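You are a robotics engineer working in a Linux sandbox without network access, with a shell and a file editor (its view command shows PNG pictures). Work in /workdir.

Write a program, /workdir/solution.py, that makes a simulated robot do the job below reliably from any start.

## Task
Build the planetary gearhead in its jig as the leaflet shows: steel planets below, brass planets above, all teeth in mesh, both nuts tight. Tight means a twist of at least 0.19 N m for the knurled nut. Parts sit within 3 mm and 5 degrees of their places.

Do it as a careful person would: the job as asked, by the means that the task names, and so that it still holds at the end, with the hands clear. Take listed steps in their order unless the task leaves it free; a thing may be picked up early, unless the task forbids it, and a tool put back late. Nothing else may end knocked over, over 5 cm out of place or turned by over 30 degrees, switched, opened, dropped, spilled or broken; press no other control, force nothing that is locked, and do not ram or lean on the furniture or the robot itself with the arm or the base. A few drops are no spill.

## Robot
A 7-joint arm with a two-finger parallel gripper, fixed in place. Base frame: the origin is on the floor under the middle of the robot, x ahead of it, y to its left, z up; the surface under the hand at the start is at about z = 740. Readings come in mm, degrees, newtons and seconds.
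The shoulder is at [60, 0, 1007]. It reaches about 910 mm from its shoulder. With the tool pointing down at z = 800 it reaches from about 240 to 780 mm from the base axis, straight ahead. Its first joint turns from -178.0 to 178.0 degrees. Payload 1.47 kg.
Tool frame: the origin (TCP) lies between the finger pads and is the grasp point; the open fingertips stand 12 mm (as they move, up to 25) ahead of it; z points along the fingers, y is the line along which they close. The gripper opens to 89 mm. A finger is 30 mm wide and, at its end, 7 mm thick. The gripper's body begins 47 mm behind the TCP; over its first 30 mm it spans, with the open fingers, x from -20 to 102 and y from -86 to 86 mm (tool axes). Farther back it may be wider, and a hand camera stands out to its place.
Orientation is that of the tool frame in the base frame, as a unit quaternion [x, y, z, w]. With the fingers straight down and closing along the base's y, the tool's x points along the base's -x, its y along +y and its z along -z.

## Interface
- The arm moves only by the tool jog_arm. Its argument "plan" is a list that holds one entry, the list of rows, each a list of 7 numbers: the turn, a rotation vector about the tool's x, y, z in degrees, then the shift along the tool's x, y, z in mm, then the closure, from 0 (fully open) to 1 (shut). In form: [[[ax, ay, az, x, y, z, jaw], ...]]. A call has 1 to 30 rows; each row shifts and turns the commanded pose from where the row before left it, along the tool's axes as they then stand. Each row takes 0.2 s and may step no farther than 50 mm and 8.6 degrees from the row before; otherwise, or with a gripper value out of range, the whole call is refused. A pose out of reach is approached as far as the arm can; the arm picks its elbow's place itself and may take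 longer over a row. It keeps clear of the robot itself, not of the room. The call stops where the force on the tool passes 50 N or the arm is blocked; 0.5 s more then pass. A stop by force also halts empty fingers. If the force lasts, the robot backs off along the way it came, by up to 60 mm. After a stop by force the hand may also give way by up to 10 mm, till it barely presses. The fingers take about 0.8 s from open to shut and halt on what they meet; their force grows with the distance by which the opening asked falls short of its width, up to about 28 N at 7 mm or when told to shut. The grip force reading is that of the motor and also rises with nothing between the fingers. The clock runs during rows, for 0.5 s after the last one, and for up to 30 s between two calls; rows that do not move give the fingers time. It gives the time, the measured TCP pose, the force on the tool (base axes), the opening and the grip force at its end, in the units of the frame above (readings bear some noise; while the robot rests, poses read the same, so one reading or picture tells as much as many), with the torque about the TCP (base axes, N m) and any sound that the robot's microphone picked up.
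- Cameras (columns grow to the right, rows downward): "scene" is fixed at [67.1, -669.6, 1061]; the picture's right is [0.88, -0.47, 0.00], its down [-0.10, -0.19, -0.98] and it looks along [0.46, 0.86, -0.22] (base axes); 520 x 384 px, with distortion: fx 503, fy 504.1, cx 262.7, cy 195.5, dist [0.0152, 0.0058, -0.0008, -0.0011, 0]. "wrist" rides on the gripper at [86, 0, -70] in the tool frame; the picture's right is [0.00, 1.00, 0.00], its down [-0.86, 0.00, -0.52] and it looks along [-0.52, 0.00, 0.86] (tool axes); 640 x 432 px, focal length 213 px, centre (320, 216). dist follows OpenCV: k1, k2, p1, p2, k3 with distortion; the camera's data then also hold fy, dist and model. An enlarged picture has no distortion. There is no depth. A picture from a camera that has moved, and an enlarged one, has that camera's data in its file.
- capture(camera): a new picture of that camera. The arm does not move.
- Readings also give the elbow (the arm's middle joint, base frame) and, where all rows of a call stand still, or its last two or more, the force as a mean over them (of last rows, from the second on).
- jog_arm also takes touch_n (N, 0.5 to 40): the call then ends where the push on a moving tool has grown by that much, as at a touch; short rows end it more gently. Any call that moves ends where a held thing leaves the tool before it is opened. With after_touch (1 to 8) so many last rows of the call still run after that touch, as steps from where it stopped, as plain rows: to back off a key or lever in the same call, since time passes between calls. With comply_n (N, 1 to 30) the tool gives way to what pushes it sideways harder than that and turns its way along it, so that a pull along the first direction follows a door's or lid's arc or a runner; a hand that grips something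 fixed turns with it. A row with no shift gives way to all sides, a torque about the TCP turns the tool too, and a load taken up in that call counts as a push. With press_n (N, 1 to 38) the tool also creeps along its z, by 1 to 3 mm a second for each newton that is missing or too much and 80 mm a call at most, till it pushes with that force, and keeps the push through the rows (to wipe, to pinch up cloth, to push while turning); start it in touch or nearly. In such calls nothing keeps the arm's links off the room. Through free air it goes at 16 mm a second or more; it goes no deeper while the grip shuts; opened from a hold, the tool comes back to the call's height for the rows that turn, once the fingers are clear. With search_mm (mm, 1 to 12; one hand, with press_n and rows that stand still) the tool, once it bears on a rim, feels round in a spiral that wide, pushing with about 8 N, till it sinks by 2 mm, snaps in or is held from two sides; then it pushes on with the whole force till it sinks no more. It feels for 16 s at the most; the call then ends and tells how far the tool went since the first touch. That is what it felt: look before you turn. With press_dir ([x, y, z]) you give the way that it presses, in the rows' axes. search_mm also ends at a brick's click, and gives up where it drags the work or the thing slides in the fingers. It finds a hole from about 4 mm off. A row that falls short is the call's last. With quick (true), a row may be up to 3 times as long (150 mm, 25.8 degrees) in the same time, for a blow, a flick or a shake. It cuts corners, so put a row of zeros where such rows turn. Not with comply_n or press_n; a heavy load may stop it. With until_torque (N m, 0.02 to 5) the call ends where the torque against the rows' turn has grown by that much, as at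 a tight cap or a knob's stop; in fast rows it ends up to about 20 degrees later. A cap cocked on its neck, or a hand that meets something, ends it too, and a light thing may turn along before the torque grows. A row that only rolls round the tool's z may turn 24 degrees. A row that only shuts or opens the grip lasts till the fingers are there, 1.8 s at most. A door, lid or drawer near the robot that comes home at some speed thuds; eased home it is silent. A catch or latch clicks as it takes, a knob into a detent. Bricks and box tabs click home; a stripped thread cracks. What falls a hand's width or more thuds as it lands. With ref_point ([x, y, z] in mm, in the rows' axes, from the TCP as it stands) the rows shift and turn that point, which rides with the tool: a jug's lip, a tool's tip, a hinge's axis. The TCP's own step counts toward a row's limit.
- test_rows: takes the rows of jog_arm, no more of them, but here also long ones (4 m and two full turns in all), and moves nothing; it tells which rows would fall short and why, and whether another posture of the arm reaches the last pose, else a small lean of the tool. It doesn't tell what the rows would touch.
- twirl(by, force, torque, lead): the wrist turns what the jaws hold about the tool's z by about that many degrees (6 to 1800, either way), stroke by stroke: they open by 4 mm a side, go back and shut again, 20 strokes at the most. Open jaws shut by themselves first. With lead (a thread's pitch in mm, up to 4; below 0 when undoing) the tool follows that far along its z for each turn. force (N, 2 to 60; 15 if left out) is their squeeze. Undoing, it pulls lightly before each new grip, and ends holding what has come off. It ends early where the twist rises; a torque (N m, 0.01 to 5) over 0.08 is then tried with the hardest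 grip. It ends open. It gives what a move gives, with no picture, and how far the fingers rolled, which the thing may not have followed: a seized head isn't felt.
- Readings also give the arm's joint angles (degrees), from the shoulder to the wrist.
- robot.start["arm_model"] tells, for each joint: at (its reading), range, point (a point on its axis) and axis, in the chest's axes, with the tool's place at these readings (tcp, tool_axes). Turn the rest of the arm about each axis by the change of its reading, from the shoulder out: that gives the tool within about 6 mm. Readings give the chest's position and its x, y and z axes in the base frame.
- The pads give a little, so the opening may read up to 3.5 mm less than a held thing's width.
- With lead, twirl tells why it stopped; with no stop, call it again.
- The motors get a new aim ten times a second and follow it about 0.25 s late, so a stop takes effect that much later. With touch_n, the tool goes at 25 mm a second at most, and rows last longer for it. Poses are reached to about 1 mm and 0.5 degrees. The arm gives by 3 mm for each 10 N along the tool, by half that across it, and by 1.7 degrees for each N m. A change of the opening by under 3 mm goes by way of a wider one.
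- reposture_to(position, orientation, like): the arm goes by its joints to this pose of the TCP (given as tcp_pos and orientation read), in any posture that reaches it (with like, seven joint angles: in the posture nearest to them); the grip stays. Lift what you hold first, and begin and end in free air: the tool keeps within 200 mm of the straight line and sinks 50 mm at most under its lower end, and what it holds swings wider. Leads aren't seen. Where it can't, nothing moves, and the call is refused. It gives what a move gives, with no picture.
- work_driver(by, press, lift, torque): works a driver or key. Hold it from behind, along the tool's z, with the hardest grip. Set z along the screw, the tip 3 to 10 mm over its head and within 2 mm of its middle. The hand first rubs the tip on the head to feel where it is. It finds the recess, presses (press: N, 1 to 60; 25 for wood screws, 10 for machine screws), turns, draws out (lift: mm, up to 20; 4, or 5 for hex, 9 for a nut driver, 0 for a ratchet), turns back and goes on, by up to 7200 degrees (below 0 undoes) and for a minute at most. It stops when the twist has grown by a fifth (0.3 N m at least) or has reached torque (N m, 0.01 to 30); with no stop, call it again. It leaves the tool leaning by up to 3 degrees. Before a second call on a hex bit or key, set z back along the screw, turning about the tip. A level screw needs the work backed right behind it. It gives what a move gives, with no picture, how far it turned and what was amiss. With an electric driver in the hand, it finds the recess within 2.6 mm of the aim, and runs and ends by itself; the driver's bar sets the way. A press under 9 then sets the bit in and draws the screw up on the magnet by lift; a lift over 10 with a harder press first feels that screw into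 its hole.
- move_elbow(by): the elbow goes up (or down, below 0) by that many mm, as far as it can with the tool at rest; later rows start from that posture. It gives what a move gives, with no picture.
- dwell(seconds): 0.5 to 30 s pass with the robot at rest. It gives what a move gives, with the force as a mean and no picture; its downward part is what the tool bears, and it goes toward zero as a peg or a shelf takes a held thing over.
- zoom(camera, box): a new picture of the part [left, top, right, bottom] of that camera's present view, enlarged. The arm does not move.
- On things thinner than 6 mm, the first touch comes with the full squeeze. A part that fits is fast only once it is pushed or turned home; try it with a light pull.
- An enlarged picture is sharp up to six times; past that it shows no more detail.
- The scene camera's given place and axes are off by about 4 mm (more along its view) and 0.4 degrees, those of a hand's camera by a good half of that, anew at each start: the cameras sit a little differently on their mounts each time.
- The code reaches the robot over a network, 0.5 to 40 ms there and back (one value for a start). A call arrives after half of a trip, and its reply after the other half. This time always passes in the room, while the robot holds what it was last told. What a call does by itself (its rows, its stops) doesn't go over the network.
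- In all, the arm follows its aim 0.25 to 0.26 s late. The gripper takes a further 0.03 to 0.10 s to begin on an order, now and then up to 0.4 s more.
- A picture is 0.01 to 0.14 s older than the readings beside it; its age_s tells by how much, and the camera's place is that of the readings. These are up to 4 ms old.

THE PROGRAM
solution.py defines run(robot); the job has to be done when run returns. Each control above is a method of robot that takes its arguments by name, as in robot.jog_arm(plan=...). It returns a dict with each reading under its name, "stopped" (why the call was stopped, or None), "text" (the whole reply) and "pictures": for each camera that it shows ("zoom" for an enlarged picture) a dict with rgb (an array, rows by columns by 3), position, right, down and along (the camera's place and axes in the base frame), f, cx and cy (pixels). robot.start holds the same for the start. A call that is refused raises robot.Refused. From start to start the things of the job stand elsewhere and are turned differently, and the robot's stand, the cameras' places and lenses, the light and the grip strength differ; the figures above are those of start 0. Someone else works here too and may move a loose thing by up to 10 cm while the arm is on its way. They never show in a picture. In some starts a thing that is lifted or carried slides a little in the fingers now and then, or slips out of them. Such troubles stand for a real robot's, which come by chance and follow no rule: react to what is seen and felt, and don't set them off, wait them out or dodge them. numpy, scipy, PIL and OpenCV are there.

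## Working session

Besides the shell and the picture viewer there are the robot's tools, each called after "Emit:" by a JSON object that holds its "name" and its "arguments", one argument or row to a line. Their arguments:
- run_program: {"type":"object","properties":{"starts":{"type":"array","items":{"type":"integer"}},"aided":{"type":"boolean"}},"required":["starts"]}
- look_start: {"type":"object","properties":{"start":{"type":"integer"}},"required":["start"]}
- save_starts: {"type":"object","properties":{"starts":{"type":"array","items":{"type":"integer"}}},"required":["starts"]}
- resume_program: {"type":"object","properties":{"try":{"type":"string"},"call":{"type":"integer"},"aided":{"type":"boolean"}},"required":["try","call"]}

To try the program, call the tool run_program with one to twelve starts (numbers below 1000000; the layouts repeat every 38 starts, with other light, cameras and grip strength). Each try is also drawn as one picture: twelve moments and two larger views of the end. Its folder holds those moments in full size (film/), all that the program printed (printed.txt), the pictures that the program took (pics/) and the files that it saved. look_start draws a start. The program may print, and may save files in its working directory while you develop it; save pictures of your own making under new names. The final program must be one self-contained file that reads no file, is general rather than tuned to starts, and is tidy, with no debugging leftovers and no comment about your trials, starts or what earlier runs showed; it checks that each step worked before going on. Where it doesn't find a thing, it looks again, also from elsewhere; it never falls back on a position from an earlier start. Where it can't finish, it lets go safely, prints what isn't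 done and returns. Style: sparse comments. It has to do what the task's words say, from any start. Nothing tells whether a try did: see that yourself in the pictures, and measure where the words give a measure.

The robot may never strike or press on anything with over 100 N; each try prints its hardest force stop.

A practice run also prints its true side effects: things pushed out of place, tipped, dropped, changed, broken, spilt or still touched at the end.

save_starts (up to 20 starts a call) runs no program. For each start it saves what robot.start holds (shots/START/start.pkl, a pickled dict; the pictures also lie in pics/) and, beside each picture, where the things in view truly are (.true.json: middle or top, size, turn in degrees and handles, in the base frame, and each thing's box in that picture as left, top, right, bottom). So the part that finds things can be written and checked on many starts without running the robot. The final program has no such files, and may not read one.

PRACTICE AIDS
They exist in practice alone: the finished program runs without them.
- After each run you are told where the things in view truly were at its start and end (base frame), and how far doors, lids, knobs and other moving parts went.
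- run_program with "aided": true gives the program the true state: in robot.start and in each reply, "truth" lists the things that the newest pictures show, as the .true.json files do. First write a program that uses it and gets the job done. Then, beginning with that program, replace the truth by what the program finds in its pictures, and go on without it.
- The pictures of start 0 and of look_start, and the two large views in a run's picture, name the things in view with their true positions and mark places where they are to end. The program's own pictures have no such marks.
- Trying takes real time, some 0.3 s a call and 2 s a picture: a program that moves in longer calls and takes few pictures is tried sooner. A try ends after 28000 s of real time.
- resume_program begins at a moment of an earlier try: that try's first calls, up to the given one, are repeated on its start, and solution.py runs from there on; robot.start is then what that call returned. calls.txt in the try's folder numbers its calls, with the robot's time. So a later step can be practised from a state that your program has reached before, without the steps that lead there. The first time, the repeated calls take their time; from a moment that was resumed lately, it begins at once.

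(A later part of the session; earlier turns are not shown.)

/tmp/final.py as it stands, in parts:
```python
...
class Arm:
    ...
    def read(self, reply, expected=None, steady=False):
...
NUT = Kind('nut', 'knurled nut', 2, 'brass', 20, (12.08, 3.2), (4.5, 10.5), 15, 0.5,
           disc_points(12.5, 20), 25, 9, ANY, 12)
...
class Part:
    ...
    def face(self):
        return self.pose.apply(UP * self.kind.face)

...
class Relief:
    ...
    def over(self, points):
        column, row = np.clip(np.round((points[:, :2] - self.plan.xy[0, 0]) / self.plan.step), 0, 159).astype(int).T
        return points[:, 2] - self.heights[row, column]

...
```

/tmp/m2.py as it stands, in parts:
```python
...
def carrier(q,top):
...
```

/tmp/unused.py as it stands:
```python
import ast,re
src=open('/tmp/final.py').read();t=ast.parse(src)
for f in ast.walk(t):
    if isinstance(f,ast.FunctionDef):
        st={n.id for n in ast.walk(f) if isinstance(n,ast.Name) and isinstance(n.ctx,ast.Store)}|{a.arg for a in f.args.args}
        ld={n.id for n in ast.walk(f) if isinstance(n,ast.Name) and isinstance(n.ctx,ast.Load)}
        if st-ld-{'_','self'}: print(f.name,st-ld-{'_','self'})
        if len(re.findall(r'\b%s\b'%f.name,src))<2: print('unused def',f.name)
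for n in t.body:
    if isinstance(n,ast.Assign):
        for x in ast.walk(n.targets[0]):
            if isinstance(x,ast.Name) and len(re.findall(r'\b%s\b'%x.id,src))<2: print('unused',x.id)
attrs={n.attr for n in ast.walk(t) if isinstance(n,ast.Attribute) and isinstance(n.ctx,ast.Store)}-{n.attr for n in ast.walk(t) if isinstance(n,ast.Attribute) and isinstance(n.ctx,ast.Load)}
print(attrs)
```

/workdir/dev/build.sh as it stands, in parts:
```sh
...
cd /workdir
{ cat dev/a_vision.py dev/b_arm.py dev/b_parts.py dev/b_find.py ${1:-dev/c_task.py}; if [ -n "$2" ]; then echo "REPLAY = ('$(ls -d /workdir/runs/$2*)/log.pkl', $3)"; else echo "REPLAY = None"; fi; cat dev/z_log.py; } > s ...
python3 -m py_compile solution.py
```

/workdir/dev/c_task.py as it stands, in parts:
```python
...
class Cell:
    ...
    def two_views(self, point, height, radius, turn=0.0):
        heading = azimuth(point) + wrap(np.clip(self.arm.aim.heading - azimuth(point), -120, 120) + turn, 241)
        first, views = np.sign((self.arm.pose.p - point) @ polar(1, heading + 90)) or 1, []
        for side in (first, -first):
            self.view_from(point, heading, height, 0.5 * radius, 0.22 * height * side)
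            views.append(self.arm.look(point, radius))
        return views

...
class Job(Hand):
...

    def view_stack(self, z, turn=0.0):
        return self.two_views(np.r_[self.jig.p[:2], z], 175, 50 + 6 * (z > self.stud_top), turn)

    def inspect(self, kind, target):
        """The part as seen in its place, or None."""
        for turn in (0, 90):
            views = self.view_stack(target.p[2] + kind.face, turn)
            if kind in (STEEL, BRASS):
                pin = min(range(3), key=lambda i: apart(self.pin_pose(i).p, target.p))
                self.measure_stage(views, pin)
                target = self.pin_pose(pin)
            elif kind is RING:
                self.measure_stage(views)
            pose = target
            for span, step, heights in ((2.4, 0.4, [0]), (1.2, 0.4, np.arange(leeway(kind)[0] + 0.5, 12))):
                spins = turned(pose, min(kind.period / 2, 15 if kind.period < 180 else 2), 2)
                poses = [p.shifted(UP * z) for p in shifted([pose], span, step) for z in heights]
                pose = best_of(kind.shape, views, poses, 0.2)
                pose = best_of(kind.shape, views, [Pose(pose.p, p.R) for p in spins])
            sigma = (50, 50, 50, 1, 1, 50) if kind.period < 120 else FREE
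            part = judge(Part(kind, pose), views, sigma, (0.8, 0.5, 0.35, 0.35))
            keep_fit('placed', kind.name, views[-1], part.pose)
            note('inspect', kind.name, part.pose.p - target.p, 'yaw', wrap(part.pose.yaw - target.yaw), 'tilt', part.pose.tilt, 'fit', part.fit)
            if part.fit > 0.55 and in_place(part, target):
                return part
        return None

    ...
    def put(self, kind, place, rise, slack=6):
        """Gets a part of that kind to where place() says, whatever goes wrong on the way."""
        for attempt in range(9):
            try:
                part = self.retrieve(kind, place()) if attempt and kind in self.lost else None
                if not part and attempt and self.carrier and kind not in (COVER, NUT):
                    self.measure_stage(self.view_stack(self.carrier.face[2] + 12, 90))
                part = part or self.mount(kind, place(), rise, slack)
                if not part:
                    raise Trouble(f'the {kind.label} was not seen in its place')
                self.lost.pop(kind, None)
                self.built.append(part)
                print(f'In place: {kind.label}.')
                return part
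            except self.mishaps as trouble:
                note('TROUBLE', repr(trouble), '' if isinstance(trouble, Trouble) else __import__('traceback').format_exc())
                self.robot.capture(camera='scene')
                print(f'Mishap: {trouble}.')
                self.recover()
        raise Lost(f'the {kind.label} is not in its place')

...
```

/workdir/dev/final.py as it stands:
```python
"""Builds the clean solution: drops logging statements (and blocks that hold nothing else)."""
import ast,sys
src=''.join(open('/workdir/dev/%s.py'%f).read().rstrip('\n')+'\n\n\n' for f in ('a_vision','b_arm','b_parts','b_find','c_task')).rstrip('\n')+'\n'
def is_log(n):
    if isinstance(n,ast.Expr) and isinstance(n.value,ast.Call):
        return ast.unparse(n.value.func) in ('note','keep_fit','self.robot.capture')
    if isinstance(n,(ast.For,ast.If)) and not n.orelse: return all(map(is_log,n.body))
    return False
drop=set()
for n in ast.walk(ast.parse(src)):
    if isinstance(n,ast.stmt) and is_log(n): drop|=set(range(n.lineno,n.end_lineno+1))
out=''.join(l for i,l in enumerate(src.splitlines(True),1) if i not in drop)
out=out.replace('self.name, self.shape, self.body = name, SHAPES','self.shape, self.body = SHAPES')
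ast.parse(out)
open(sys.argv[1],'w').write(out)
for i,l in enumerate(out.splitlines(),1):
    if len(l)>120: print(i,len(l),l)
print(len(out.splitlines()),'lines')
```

```bash
cd /workdir; grep -a 'inspect nut' runs/02[0-3]_*/printed.txt | cut -c6-140; OMP_NUM_THREADS=1 python3 dev/show.py 023_start22 3 0.8 227-233 239-247
```

```text
020_start13/printed.txt:[591] inspect nut [-0.4 -0.4 -5.3] yaw -3.0 tilt 0.0 fit 0.0
020_start13/printed.txt:[595] inspect nut [-0.52 -0.55 -5.83] yaw 10.17 tilt 0.38 fit 0.84
020_start13/printed.txt:[599] inspect nut [ 0.66 -0.25 -5.5 ] yaw -7.34 tilt 1.13 fit 0.92
020_start13/printed.txt:[613] inspect nut [-0.4  0.4 -5.3] yaw 13.0 tilt 0.0 fit 0.0
020_start13/printed.txt:[617] inspect nut [-0.65  0.38 -5.32] yaw -11.12 tilt 0.43 fit 0.83
020_start13/printed.txt:[632] inspect nut [-0.65 -0.16 -5.71] yaw -13.53 tilt 0.26 fit 1.11
020_start13/printed.txt:[646] inspect nut [-0.4 -0.4 -5.3] yaw -1.0 tilt 0.0 fit 0.0
020_start13/printed.txt:[650] inspect nut [-0.51 -0.44 -5.28] yaw -6.27 tilt 0.15 fit 0.83
020_start18/printed.txt:[604] inspect nut [ 0.16  0.36 -6.1 ] yaw 0.83 tilt 0.2 fit 0.73
020_start18/printed.txt:[619] inspect nut [ 0.86  0.93 -5.45] yaw -8.3 tilt 0.83 fit 0.83
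020_start2/printed.txt:[544] inspect nut [ 0.46 -0.73 -4.78] yaw 5.02 tilt 0.37 fit 1.04
020_start2/printed.txt:[558] inspect nut [-0.7   0.07 -5.14] yaw -14.29 tilt 0.14 fit 0.91
020_start3/printed.txt:[833] inspect nut [-0.02 -0.17 -6.03] yaw -4.83 tilt 0.27 fit 1.01
020_start3/printed.txt:[847] inspect nut [-0.8  0.  -5.3] yaw -1.0 tilt 0.0 fit 0.0
020_start3/printed.txt:[851] inspect nut [-0.23  0.16 -4.37] yaw 13.38 tilt 0.5 fit 0.81
022_start13/printed.txt:[294] inspect nut [ 1.03 -0.11 -5.  ] yaw 6.75 tilt 0.33 fit 0.84
022_start22/printed.txt:[303] inspect nut [ 0.47  0.07 -4.77] yaw 7.7 tilt 0.68 fit 0.83
022_start22/printed.txt:[320] inspect nut [ 0.02 -0.2  -5.89] yaw 11.53 tilt 0.57 fit 0.92
022_start22/printed.txt:[335] inspect nut [-0.07 -1.18 -4.3 ] yaw 12.1 tilt 0.84 fit 0.91
022_start22/printed.txt:[350] inspect nut [ 0.02 -0.4  -4.95] yaw 1.9 tilt 0.44 fit 0.92
022_start22/printed.txt:[363] inspect nut [-0.1   0.09 -6.38] yaw 7.29 tilt 0.67 fit 0.94
023_start20/printed.txt:[203] inspect nut [ 0.41 -0.14 -5.54] yaw 0.73 tilt 0.57 fit 0.81
023_start20/printed.txt:[269] inspect nut [ 1.05  0.06 -6.08] yaw -4.24 tilt 0.54 fit 0.81
023_start22/printed.txt:[203] inspect nut [ 0.09 -0.04 -4.74] yaw 7.54 tilt 1.02 fit 0.74
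023_start22/printed.txt:[232] inspect nut [ 0.13  1.12 -2.14] yaw 5.88 tilt 0.51 fit 0.71
023_start22/printed.txt:[245] inspect nut [ 0.34  0.13 -4.25] yaw -1.93 tilt 0.08 fit 0.76
023_start22/printed.txt:[311] inspect nut [-0.26 -0.19 -4.7 ] yaw -12.61 tilt 1.19 fit 0.83
5
```

View /tmp/a.png

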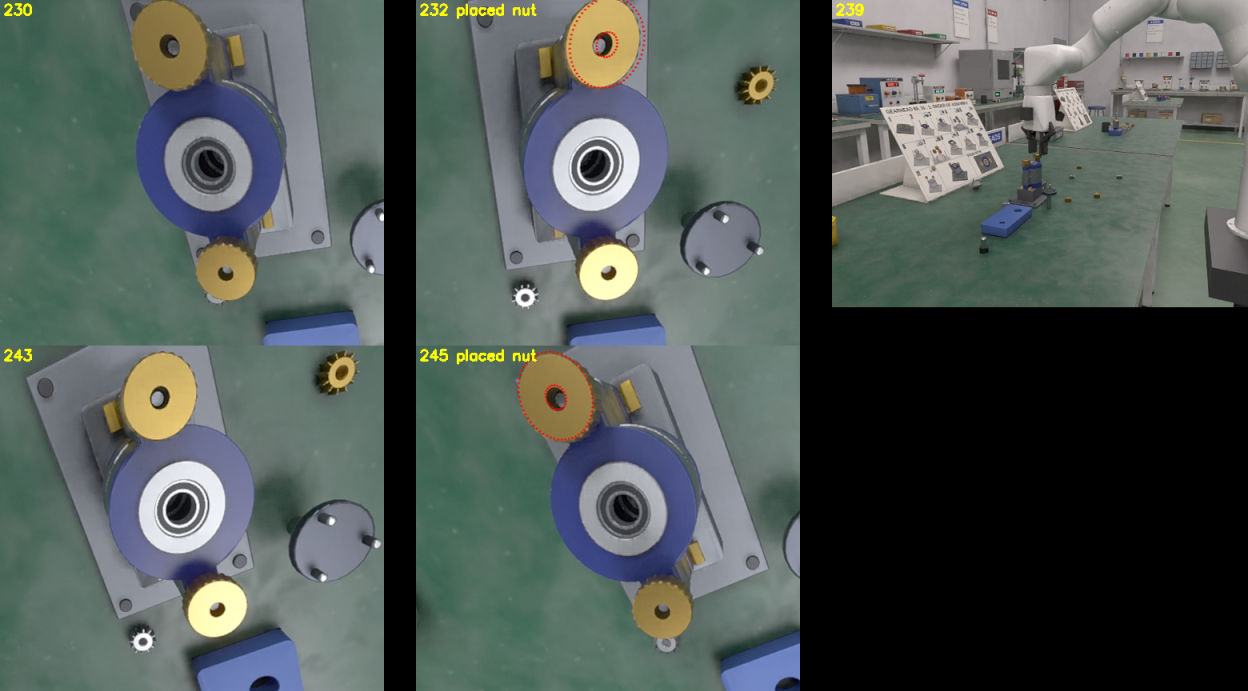

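```bash
cd /workdir && python3 - <<'E'
s=open('dev/c_task.py').read()
a="""    def view_stack(self, z, turn=0.0):
        return self.two_views(np.r_[self.jig.p[:2], z], 175, 50 + 6 * (z > self.stud_top), turn)
"""
b="""    def view_stack(self, over, z, turn):
        return self.two_views(np.r_[over.p[:2], z], 175, 50, turn)
"""
assert a in s; s=s.replace(a,b)
a="self.view_stack(target.p[2] + kind.face, turn)"
assert a in s; s=s.replace(a,"self.view_stack(target if kind is NUT else self.jig, target.p[2] + kind.face, turn)")
a="self.view_stack(self.carrier.face[2] + 12, 90)"
assert a in s; s=s.replace(a,"self.view_stack(self.jig, self.carrier.face[2] + 12, 90)")
open('dev/c_task.py','w').write(s)
E
grep -n view_stack dev/c_task.py; grep -n "^SUN = \|^COVER = " -A1 dev/b_parts.py; python3 dev/final.py /workdir/solution.py && cp solution.py /tmp/final.py && cp solution.py final_v2.py.txt && python3 /tmp/unused.py; python3 -c "import ast;ast.parse(open('/workdir/solution.py').read())"; grep -n "note(\|keep_fit\|truth\|open(" solution.py
```

```text
623:    def view_stack(self, over, z, turn):
629:            views = self.view_stack(target if kind is NUT else self.jig, target.p[2] + kind.face, turn)
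690:                    self.measure_stage(self.view_stack(self.jig, self.carrier.face[2] + 12, 90))
117:SUN = Kind('sun', 'sun gear', 1, 'grey', 32.5, (5.2,), (0.5, 3), 30, 0.27,
118-           np.vstack([disc_points(9.65, 14), disc_points(6, 33)]), 12, 18, ANY, 18)
119:COVER = Kind('cover', 'input cover', 1, 'blue', 11, (29.8, 17.58), (20, 27), 180, 0.47,
120-             np.vstack([eared_points(10), disc_points(17.6, 12)]), 60, 2, CLEAR_OF_EARS, 50)
2036 lines
unused def __mul__
set()
```

Emit:
{"name": "run_program", "arguments": {
  "starts": [24,25,26,27]
}}

```text
start 24: the program ran to its end; ended at 1535 s after 635 calls; force stops 0; side effects: none; picture: runs/024_start24/film.png
truly, at the start (base frame, mm): output housing middle [630.0, 412.0, 788.0], turned -169.0 degrees; output carrier middle [772.0, 107.0, 772.0], turned -44.0 degrees; middle carrier middle [436.0, 72.0, 758.0], turned -88.0 degrees; sun gear middle [463.0, 365.0, 756.0], turned 89.0 degrees; steel planet gear middle [497.0, -31.0, 746.0], turned 36.0 degrees; steel planet gear middle [686.0, 73.0, 746.0], turned -41.0 degrees; steel planet gear middle [614.0, -264.0, 746.0], turned 135.0 degrees; toothed ring middle [728.0, -29.0, 751.0], turned -118.0 degrees; brass planet gear middle [616.0, -110.0, 746.0], turned -124.0 degrees; brass planet gear middle [395.0, -20.0, 746.0], turned 118.0 degrees; brass planet gear middle [491.0, -167.0, 746.0], turned 72.0 degrees; toothed ring middle [708.0, -306.0, 751.0], turned 96.0 degrees; input cover middle [432.0, 119.0, 746.0], turned -124.0 degrees; knurled nut middle [562.0, -176.0, 750.0], turned -70.0 degrees; knurled nut middle [567.0, -329.0, 750.0], turned -116.0 degrees; carrier stand middle [565.0, 245.0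, 752.0], turned -90.0 degrees
truly, at the end (base frame, mm): output housing middle [590.0, 50.0, 813.0], turned -91.0 degrees; sun gear middle [590.0, 50.0, 840.0], turned 56.0 degrees; toothed ring middle [590.0, 49.0, 805.0], turned 89.0 degrees; toothed ring middle [590.0, 50.0, 826.0], turned -91.0 degrees; input cover middle [590.0, 50.0, 843.0], turned -90.0 degrees; knurled nut middle [590.0, 90.0, 857.0], turned -86.0 degrees; knurled nut middle [590.0, 10.0, 857.0], turned -136.0 degrees; carrier stand middle [565.0, 245.0, 752.0], turned -90.0 degrees
In place: output housing.
In place: output carrier.
In place: steel planet.
In place: steel planet.
In place: steel planet.
In place: toothed ring.
In place: middle carrier.
In place: brass planet.
In place: brass planet.
In place: brass planet.
In place: toothed ring.
In place: sun gear.
In place: input cover.
In place: knurled nut.
In place: knurled nut.
Both nuts are tight.

start 25: the program ran to its end; ended at 2384 s after 869 calls; force stops 0; side effects: none; picture: runs/024_start25/film.png
truly, at the start (base frame, mm): output housing middle [521.0, 137.0, 788.0], turned -90.0 degrees; output carrier middle [649.0, 377.0, 772.0], turned -170.0 degrees; middle carrier middle [749.0, -30.0, 756.0], turned 152.0 degrees; sun gear middle [433.0, 293.0, 756.0], turned -48.0 degrees; steel planet gear middle [577.0, -102.0, 746.0], turned 173.0 degrees; steel planet gear middle [528.0, 29.0, 746.0], turned 142.0 degrees; steel planet gear middle [751.0, -214.0, 746.0], turned -16.0 degrees; toothed ring middle [786.0, -344.0, 751.0], turned -1.0 degrees; brass planet gear middle [661.0, -120.0, 746.0], turned -49.0 degrees; brass planet gear middle [721.0, -111.0, 746.0], turned -92.0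 degrees; brass planet gear middle [831.0, 51.0, 746.0], turned -65.0 degrees; toothed ring middle [498.0, -97.0, 751.0], turned -129.0 degrees; input cover middle [750.0, 185.0, 746.0], turned 98.0 degrees; knurled nut middle [705.0, -174.0, 750.0], turned -58.0 degrees; knurled nut middle [647.0, -268.0, 750.0], turned -131.0 degrees; carrier stand middle [615.0, 195.0, 752.0], turned -90.0 degrees
truly, at the end (base frame, mm): output housing middle [640.0, 0.0, 813.0], turned -91.0 degrees; sun gear middle [640.0, 1.0, 840.0], turned -102.0 degrees; toothed ring middle [640.0, 0.0, 826.0], turned 90.0 degrees; toothed ring middle [640.0, 0.0, 805.0], turned 89.0 degrees; input cover middle [640.0, 1.0, 843.0], turned -91.0 degrees; knurled nut middle [640.0, -40.0, 857.0], turned -97.0 degrees; knurled nut middle [640.0, 40.0, 857.0], turned -158.0 degrees; carrier stand middle [615.0, 195.0, 752.0], turned -90.0 degrees
In place: output housing.
Mishap: the output carrier is no longer where it was.
Mishap: the output carrier has shifted in the fingers.
In place: output carrier.
In place: steel planet.
In place: steel planet.
In place: steel planet.
In place: toothed ring.
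Mishap: the middle carrier slipped out of the fingers.
In place: middle carrier.
In place: brass planet.
In place: brass planet.
In place: brass planet.
In place: toothed ring.
In place: sun gear.
In place: input cover.
In place: knurled nut.
In place: knurled nut.
Both nuts are tight.

start 26: the program ran to its end; ended at 1420 s after 558 calls; force stops 0; side effects: none; picture: runs/024_start26/film.png
truly, at the start (base frame, mm): output housing middle [395.0, 495.0, 788.0], turned 177.0 degrees; output carrier middle [343.0, 166.0, 772.0], turned 133.0 degrees; middle carrier middle [591.0, 387.0, 756.0], turned -74.0 degrees; sun gear middle [631.0, 464.0, 756.0], turned -152.0 degrees; steel planet gear middle [720.0, 35.0, 746.0], turned -6.0 degrees; steel planet gear middle [683.0, -78.0, 746.0], turned -66.0 degrees; steel planet gear middle [499.0, -161.0, 746.0], turned 29.0 degrees; toothed ring middle [592.0, -42.0, 751.0], turned 106.0 degrees; brass planet gear middle [515.0, -47.0, 746.0], turned 11.0 degrees; brass planet gear middle [403.0, -115.0, 746.0], turned -5.0 degrees; brass planet gear middle [480.0, -106.0, 746.0], turned 40.0 degrees; toothed ring middle [408.0, 53.0, 751.0], turned -71.0 degrees; input cover middle [679.0, 193.0, 746.0], turned -159.0 degrees; knurled nut middle [592.0, -161.0, 750.0], turned 14.0 degrees; knurled nut middle [491.0, -216.0, 750.0], turned -136.0 degrees; carrier stand middle [515.0, 295.0, 752.0], turned -90.0 degrees
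truly, at the end (base frame, mm): output housing middle [540.0, 100.0, 813.0], turned -91.0 degrees; sun gear middle [540.0, 100.0, 840.0], turned -161.0 degrees; toothed ring middle [540.0, 100.0, 826.0], turned -91.0 degrees; toothed ring middle [540.0, 100.0, 805.0], turned -91.0 degrees; input cover middle [540.0, 100.0, 843.0], turned -91.0 degrees; knurled nut middle [540.0, 140.0, 857.0], turned -12.0 degrees; knurled nut middle [540.0, 60.0, 857.0], turned -136.0 degrees; carrier stand middle [515.0, 295.0, 752.0], turned -90.0 degrees; leaflet middle [888.0, 159.0, 873.0], turned -92.0 degrees
In place: output housing.
In place: output carrier.
In place: steel planet.
In place: steel planet.
In place: steel planet.
In place: toothed ring.
In place: middle carrier.
In place: brass planet.
In place: brass planet.
In place: brass planet.
In place: toothed ring.
In place: sun gear.
In place: input cover.
In place: knurled nut.
In place: knurled nut.
Both nuts are tight.

start 27: the program ran to its end; ended at 1377 s after 537 calls; force stops 0; side effects: none; picture: runs/024_start27/film.png
truly, at the start (base frame, mm): output housing middle [371.0, 120.0, 788.0], turned -126.0 degrees; output carrier middle [516.0, 271.0, 772.0], turned -119.0 degrees; middle carrier middle [607.0, 49.0, 756.0], turned -159.0 degrees; sun gear middle [633.0, -37.0, 756.0], turned 44.0 degrees; steel planet gear middle [583.0, -277.0, 746.0], turned 114.0 degrees; steel planet gear middle [534.0, 51.0, 746.0], turned -11.0 degrees; steel planet gear middle [534.0, -160.0, 746.0], turned -140.0 degrees; toothed ring middle [628.0, -195.0, 751.0], turned 175.0 degrees; brass planet gear middle [522.0, -220.0, 746.0], turned 166.0 degrees; brass planet gear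 middle [727.0, -294.0, 746.0], turned -83.0 degrees; brass planet gear middle [716.0, -256.0, 746.0], turned 120.0 degrees; toothed ring middle [300.0, -255.0, 751.0], turned 86.0 degrees; input cover middle [404.0, -48.0, 746.0], turned 39.0 degrees; knurled nut middle [641.0, -356.0, 750.0], turned -105.0 degrees; knurled nut middle [518.0, -450.0, 750.0], turned -151.0 degrees
truly, at the end (base frame, mm): output housing middle [540.0, -49.0, 813.0], turned 89.0 degrees; sun gear middle [540.0, -50.0, 840.0], turned 32.0 degrees; toothed ring middle [540.0, -49.0, 805.0], turned 89.0 degrees; toothed ring middle [540.0, -49.0, 826.0], turned 89.0 degrees; input cover middle [540.0, -50.0, 843.0], turned 89.0 degrees; knurled nut middle [540.0, -89.0, 857.0], turned -126.0 degrees; knurled nut middle [540.0, -9.0, 857.0], turned -141.0 degrees; carrier stand middle [515.0, 145.0, 752.0], turned -90.0 degrees; leaflet middle [856.0, -54.0, 873.0], turned -92.0 degrees
In place: output housing.
In place: output carrier.
In place: steel planet.
In place: steel planet.
In place: steel planet.
In place: toothed ring.
In place: middle carrier.
In place: brass planet.
In place: brass planet.
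In place: brass planet.
In place: toothed ring.
In place: sun gear.
In place: input cover.
In place: knurled nut.
In place: knurled nut.
Both nuts are tight.
```

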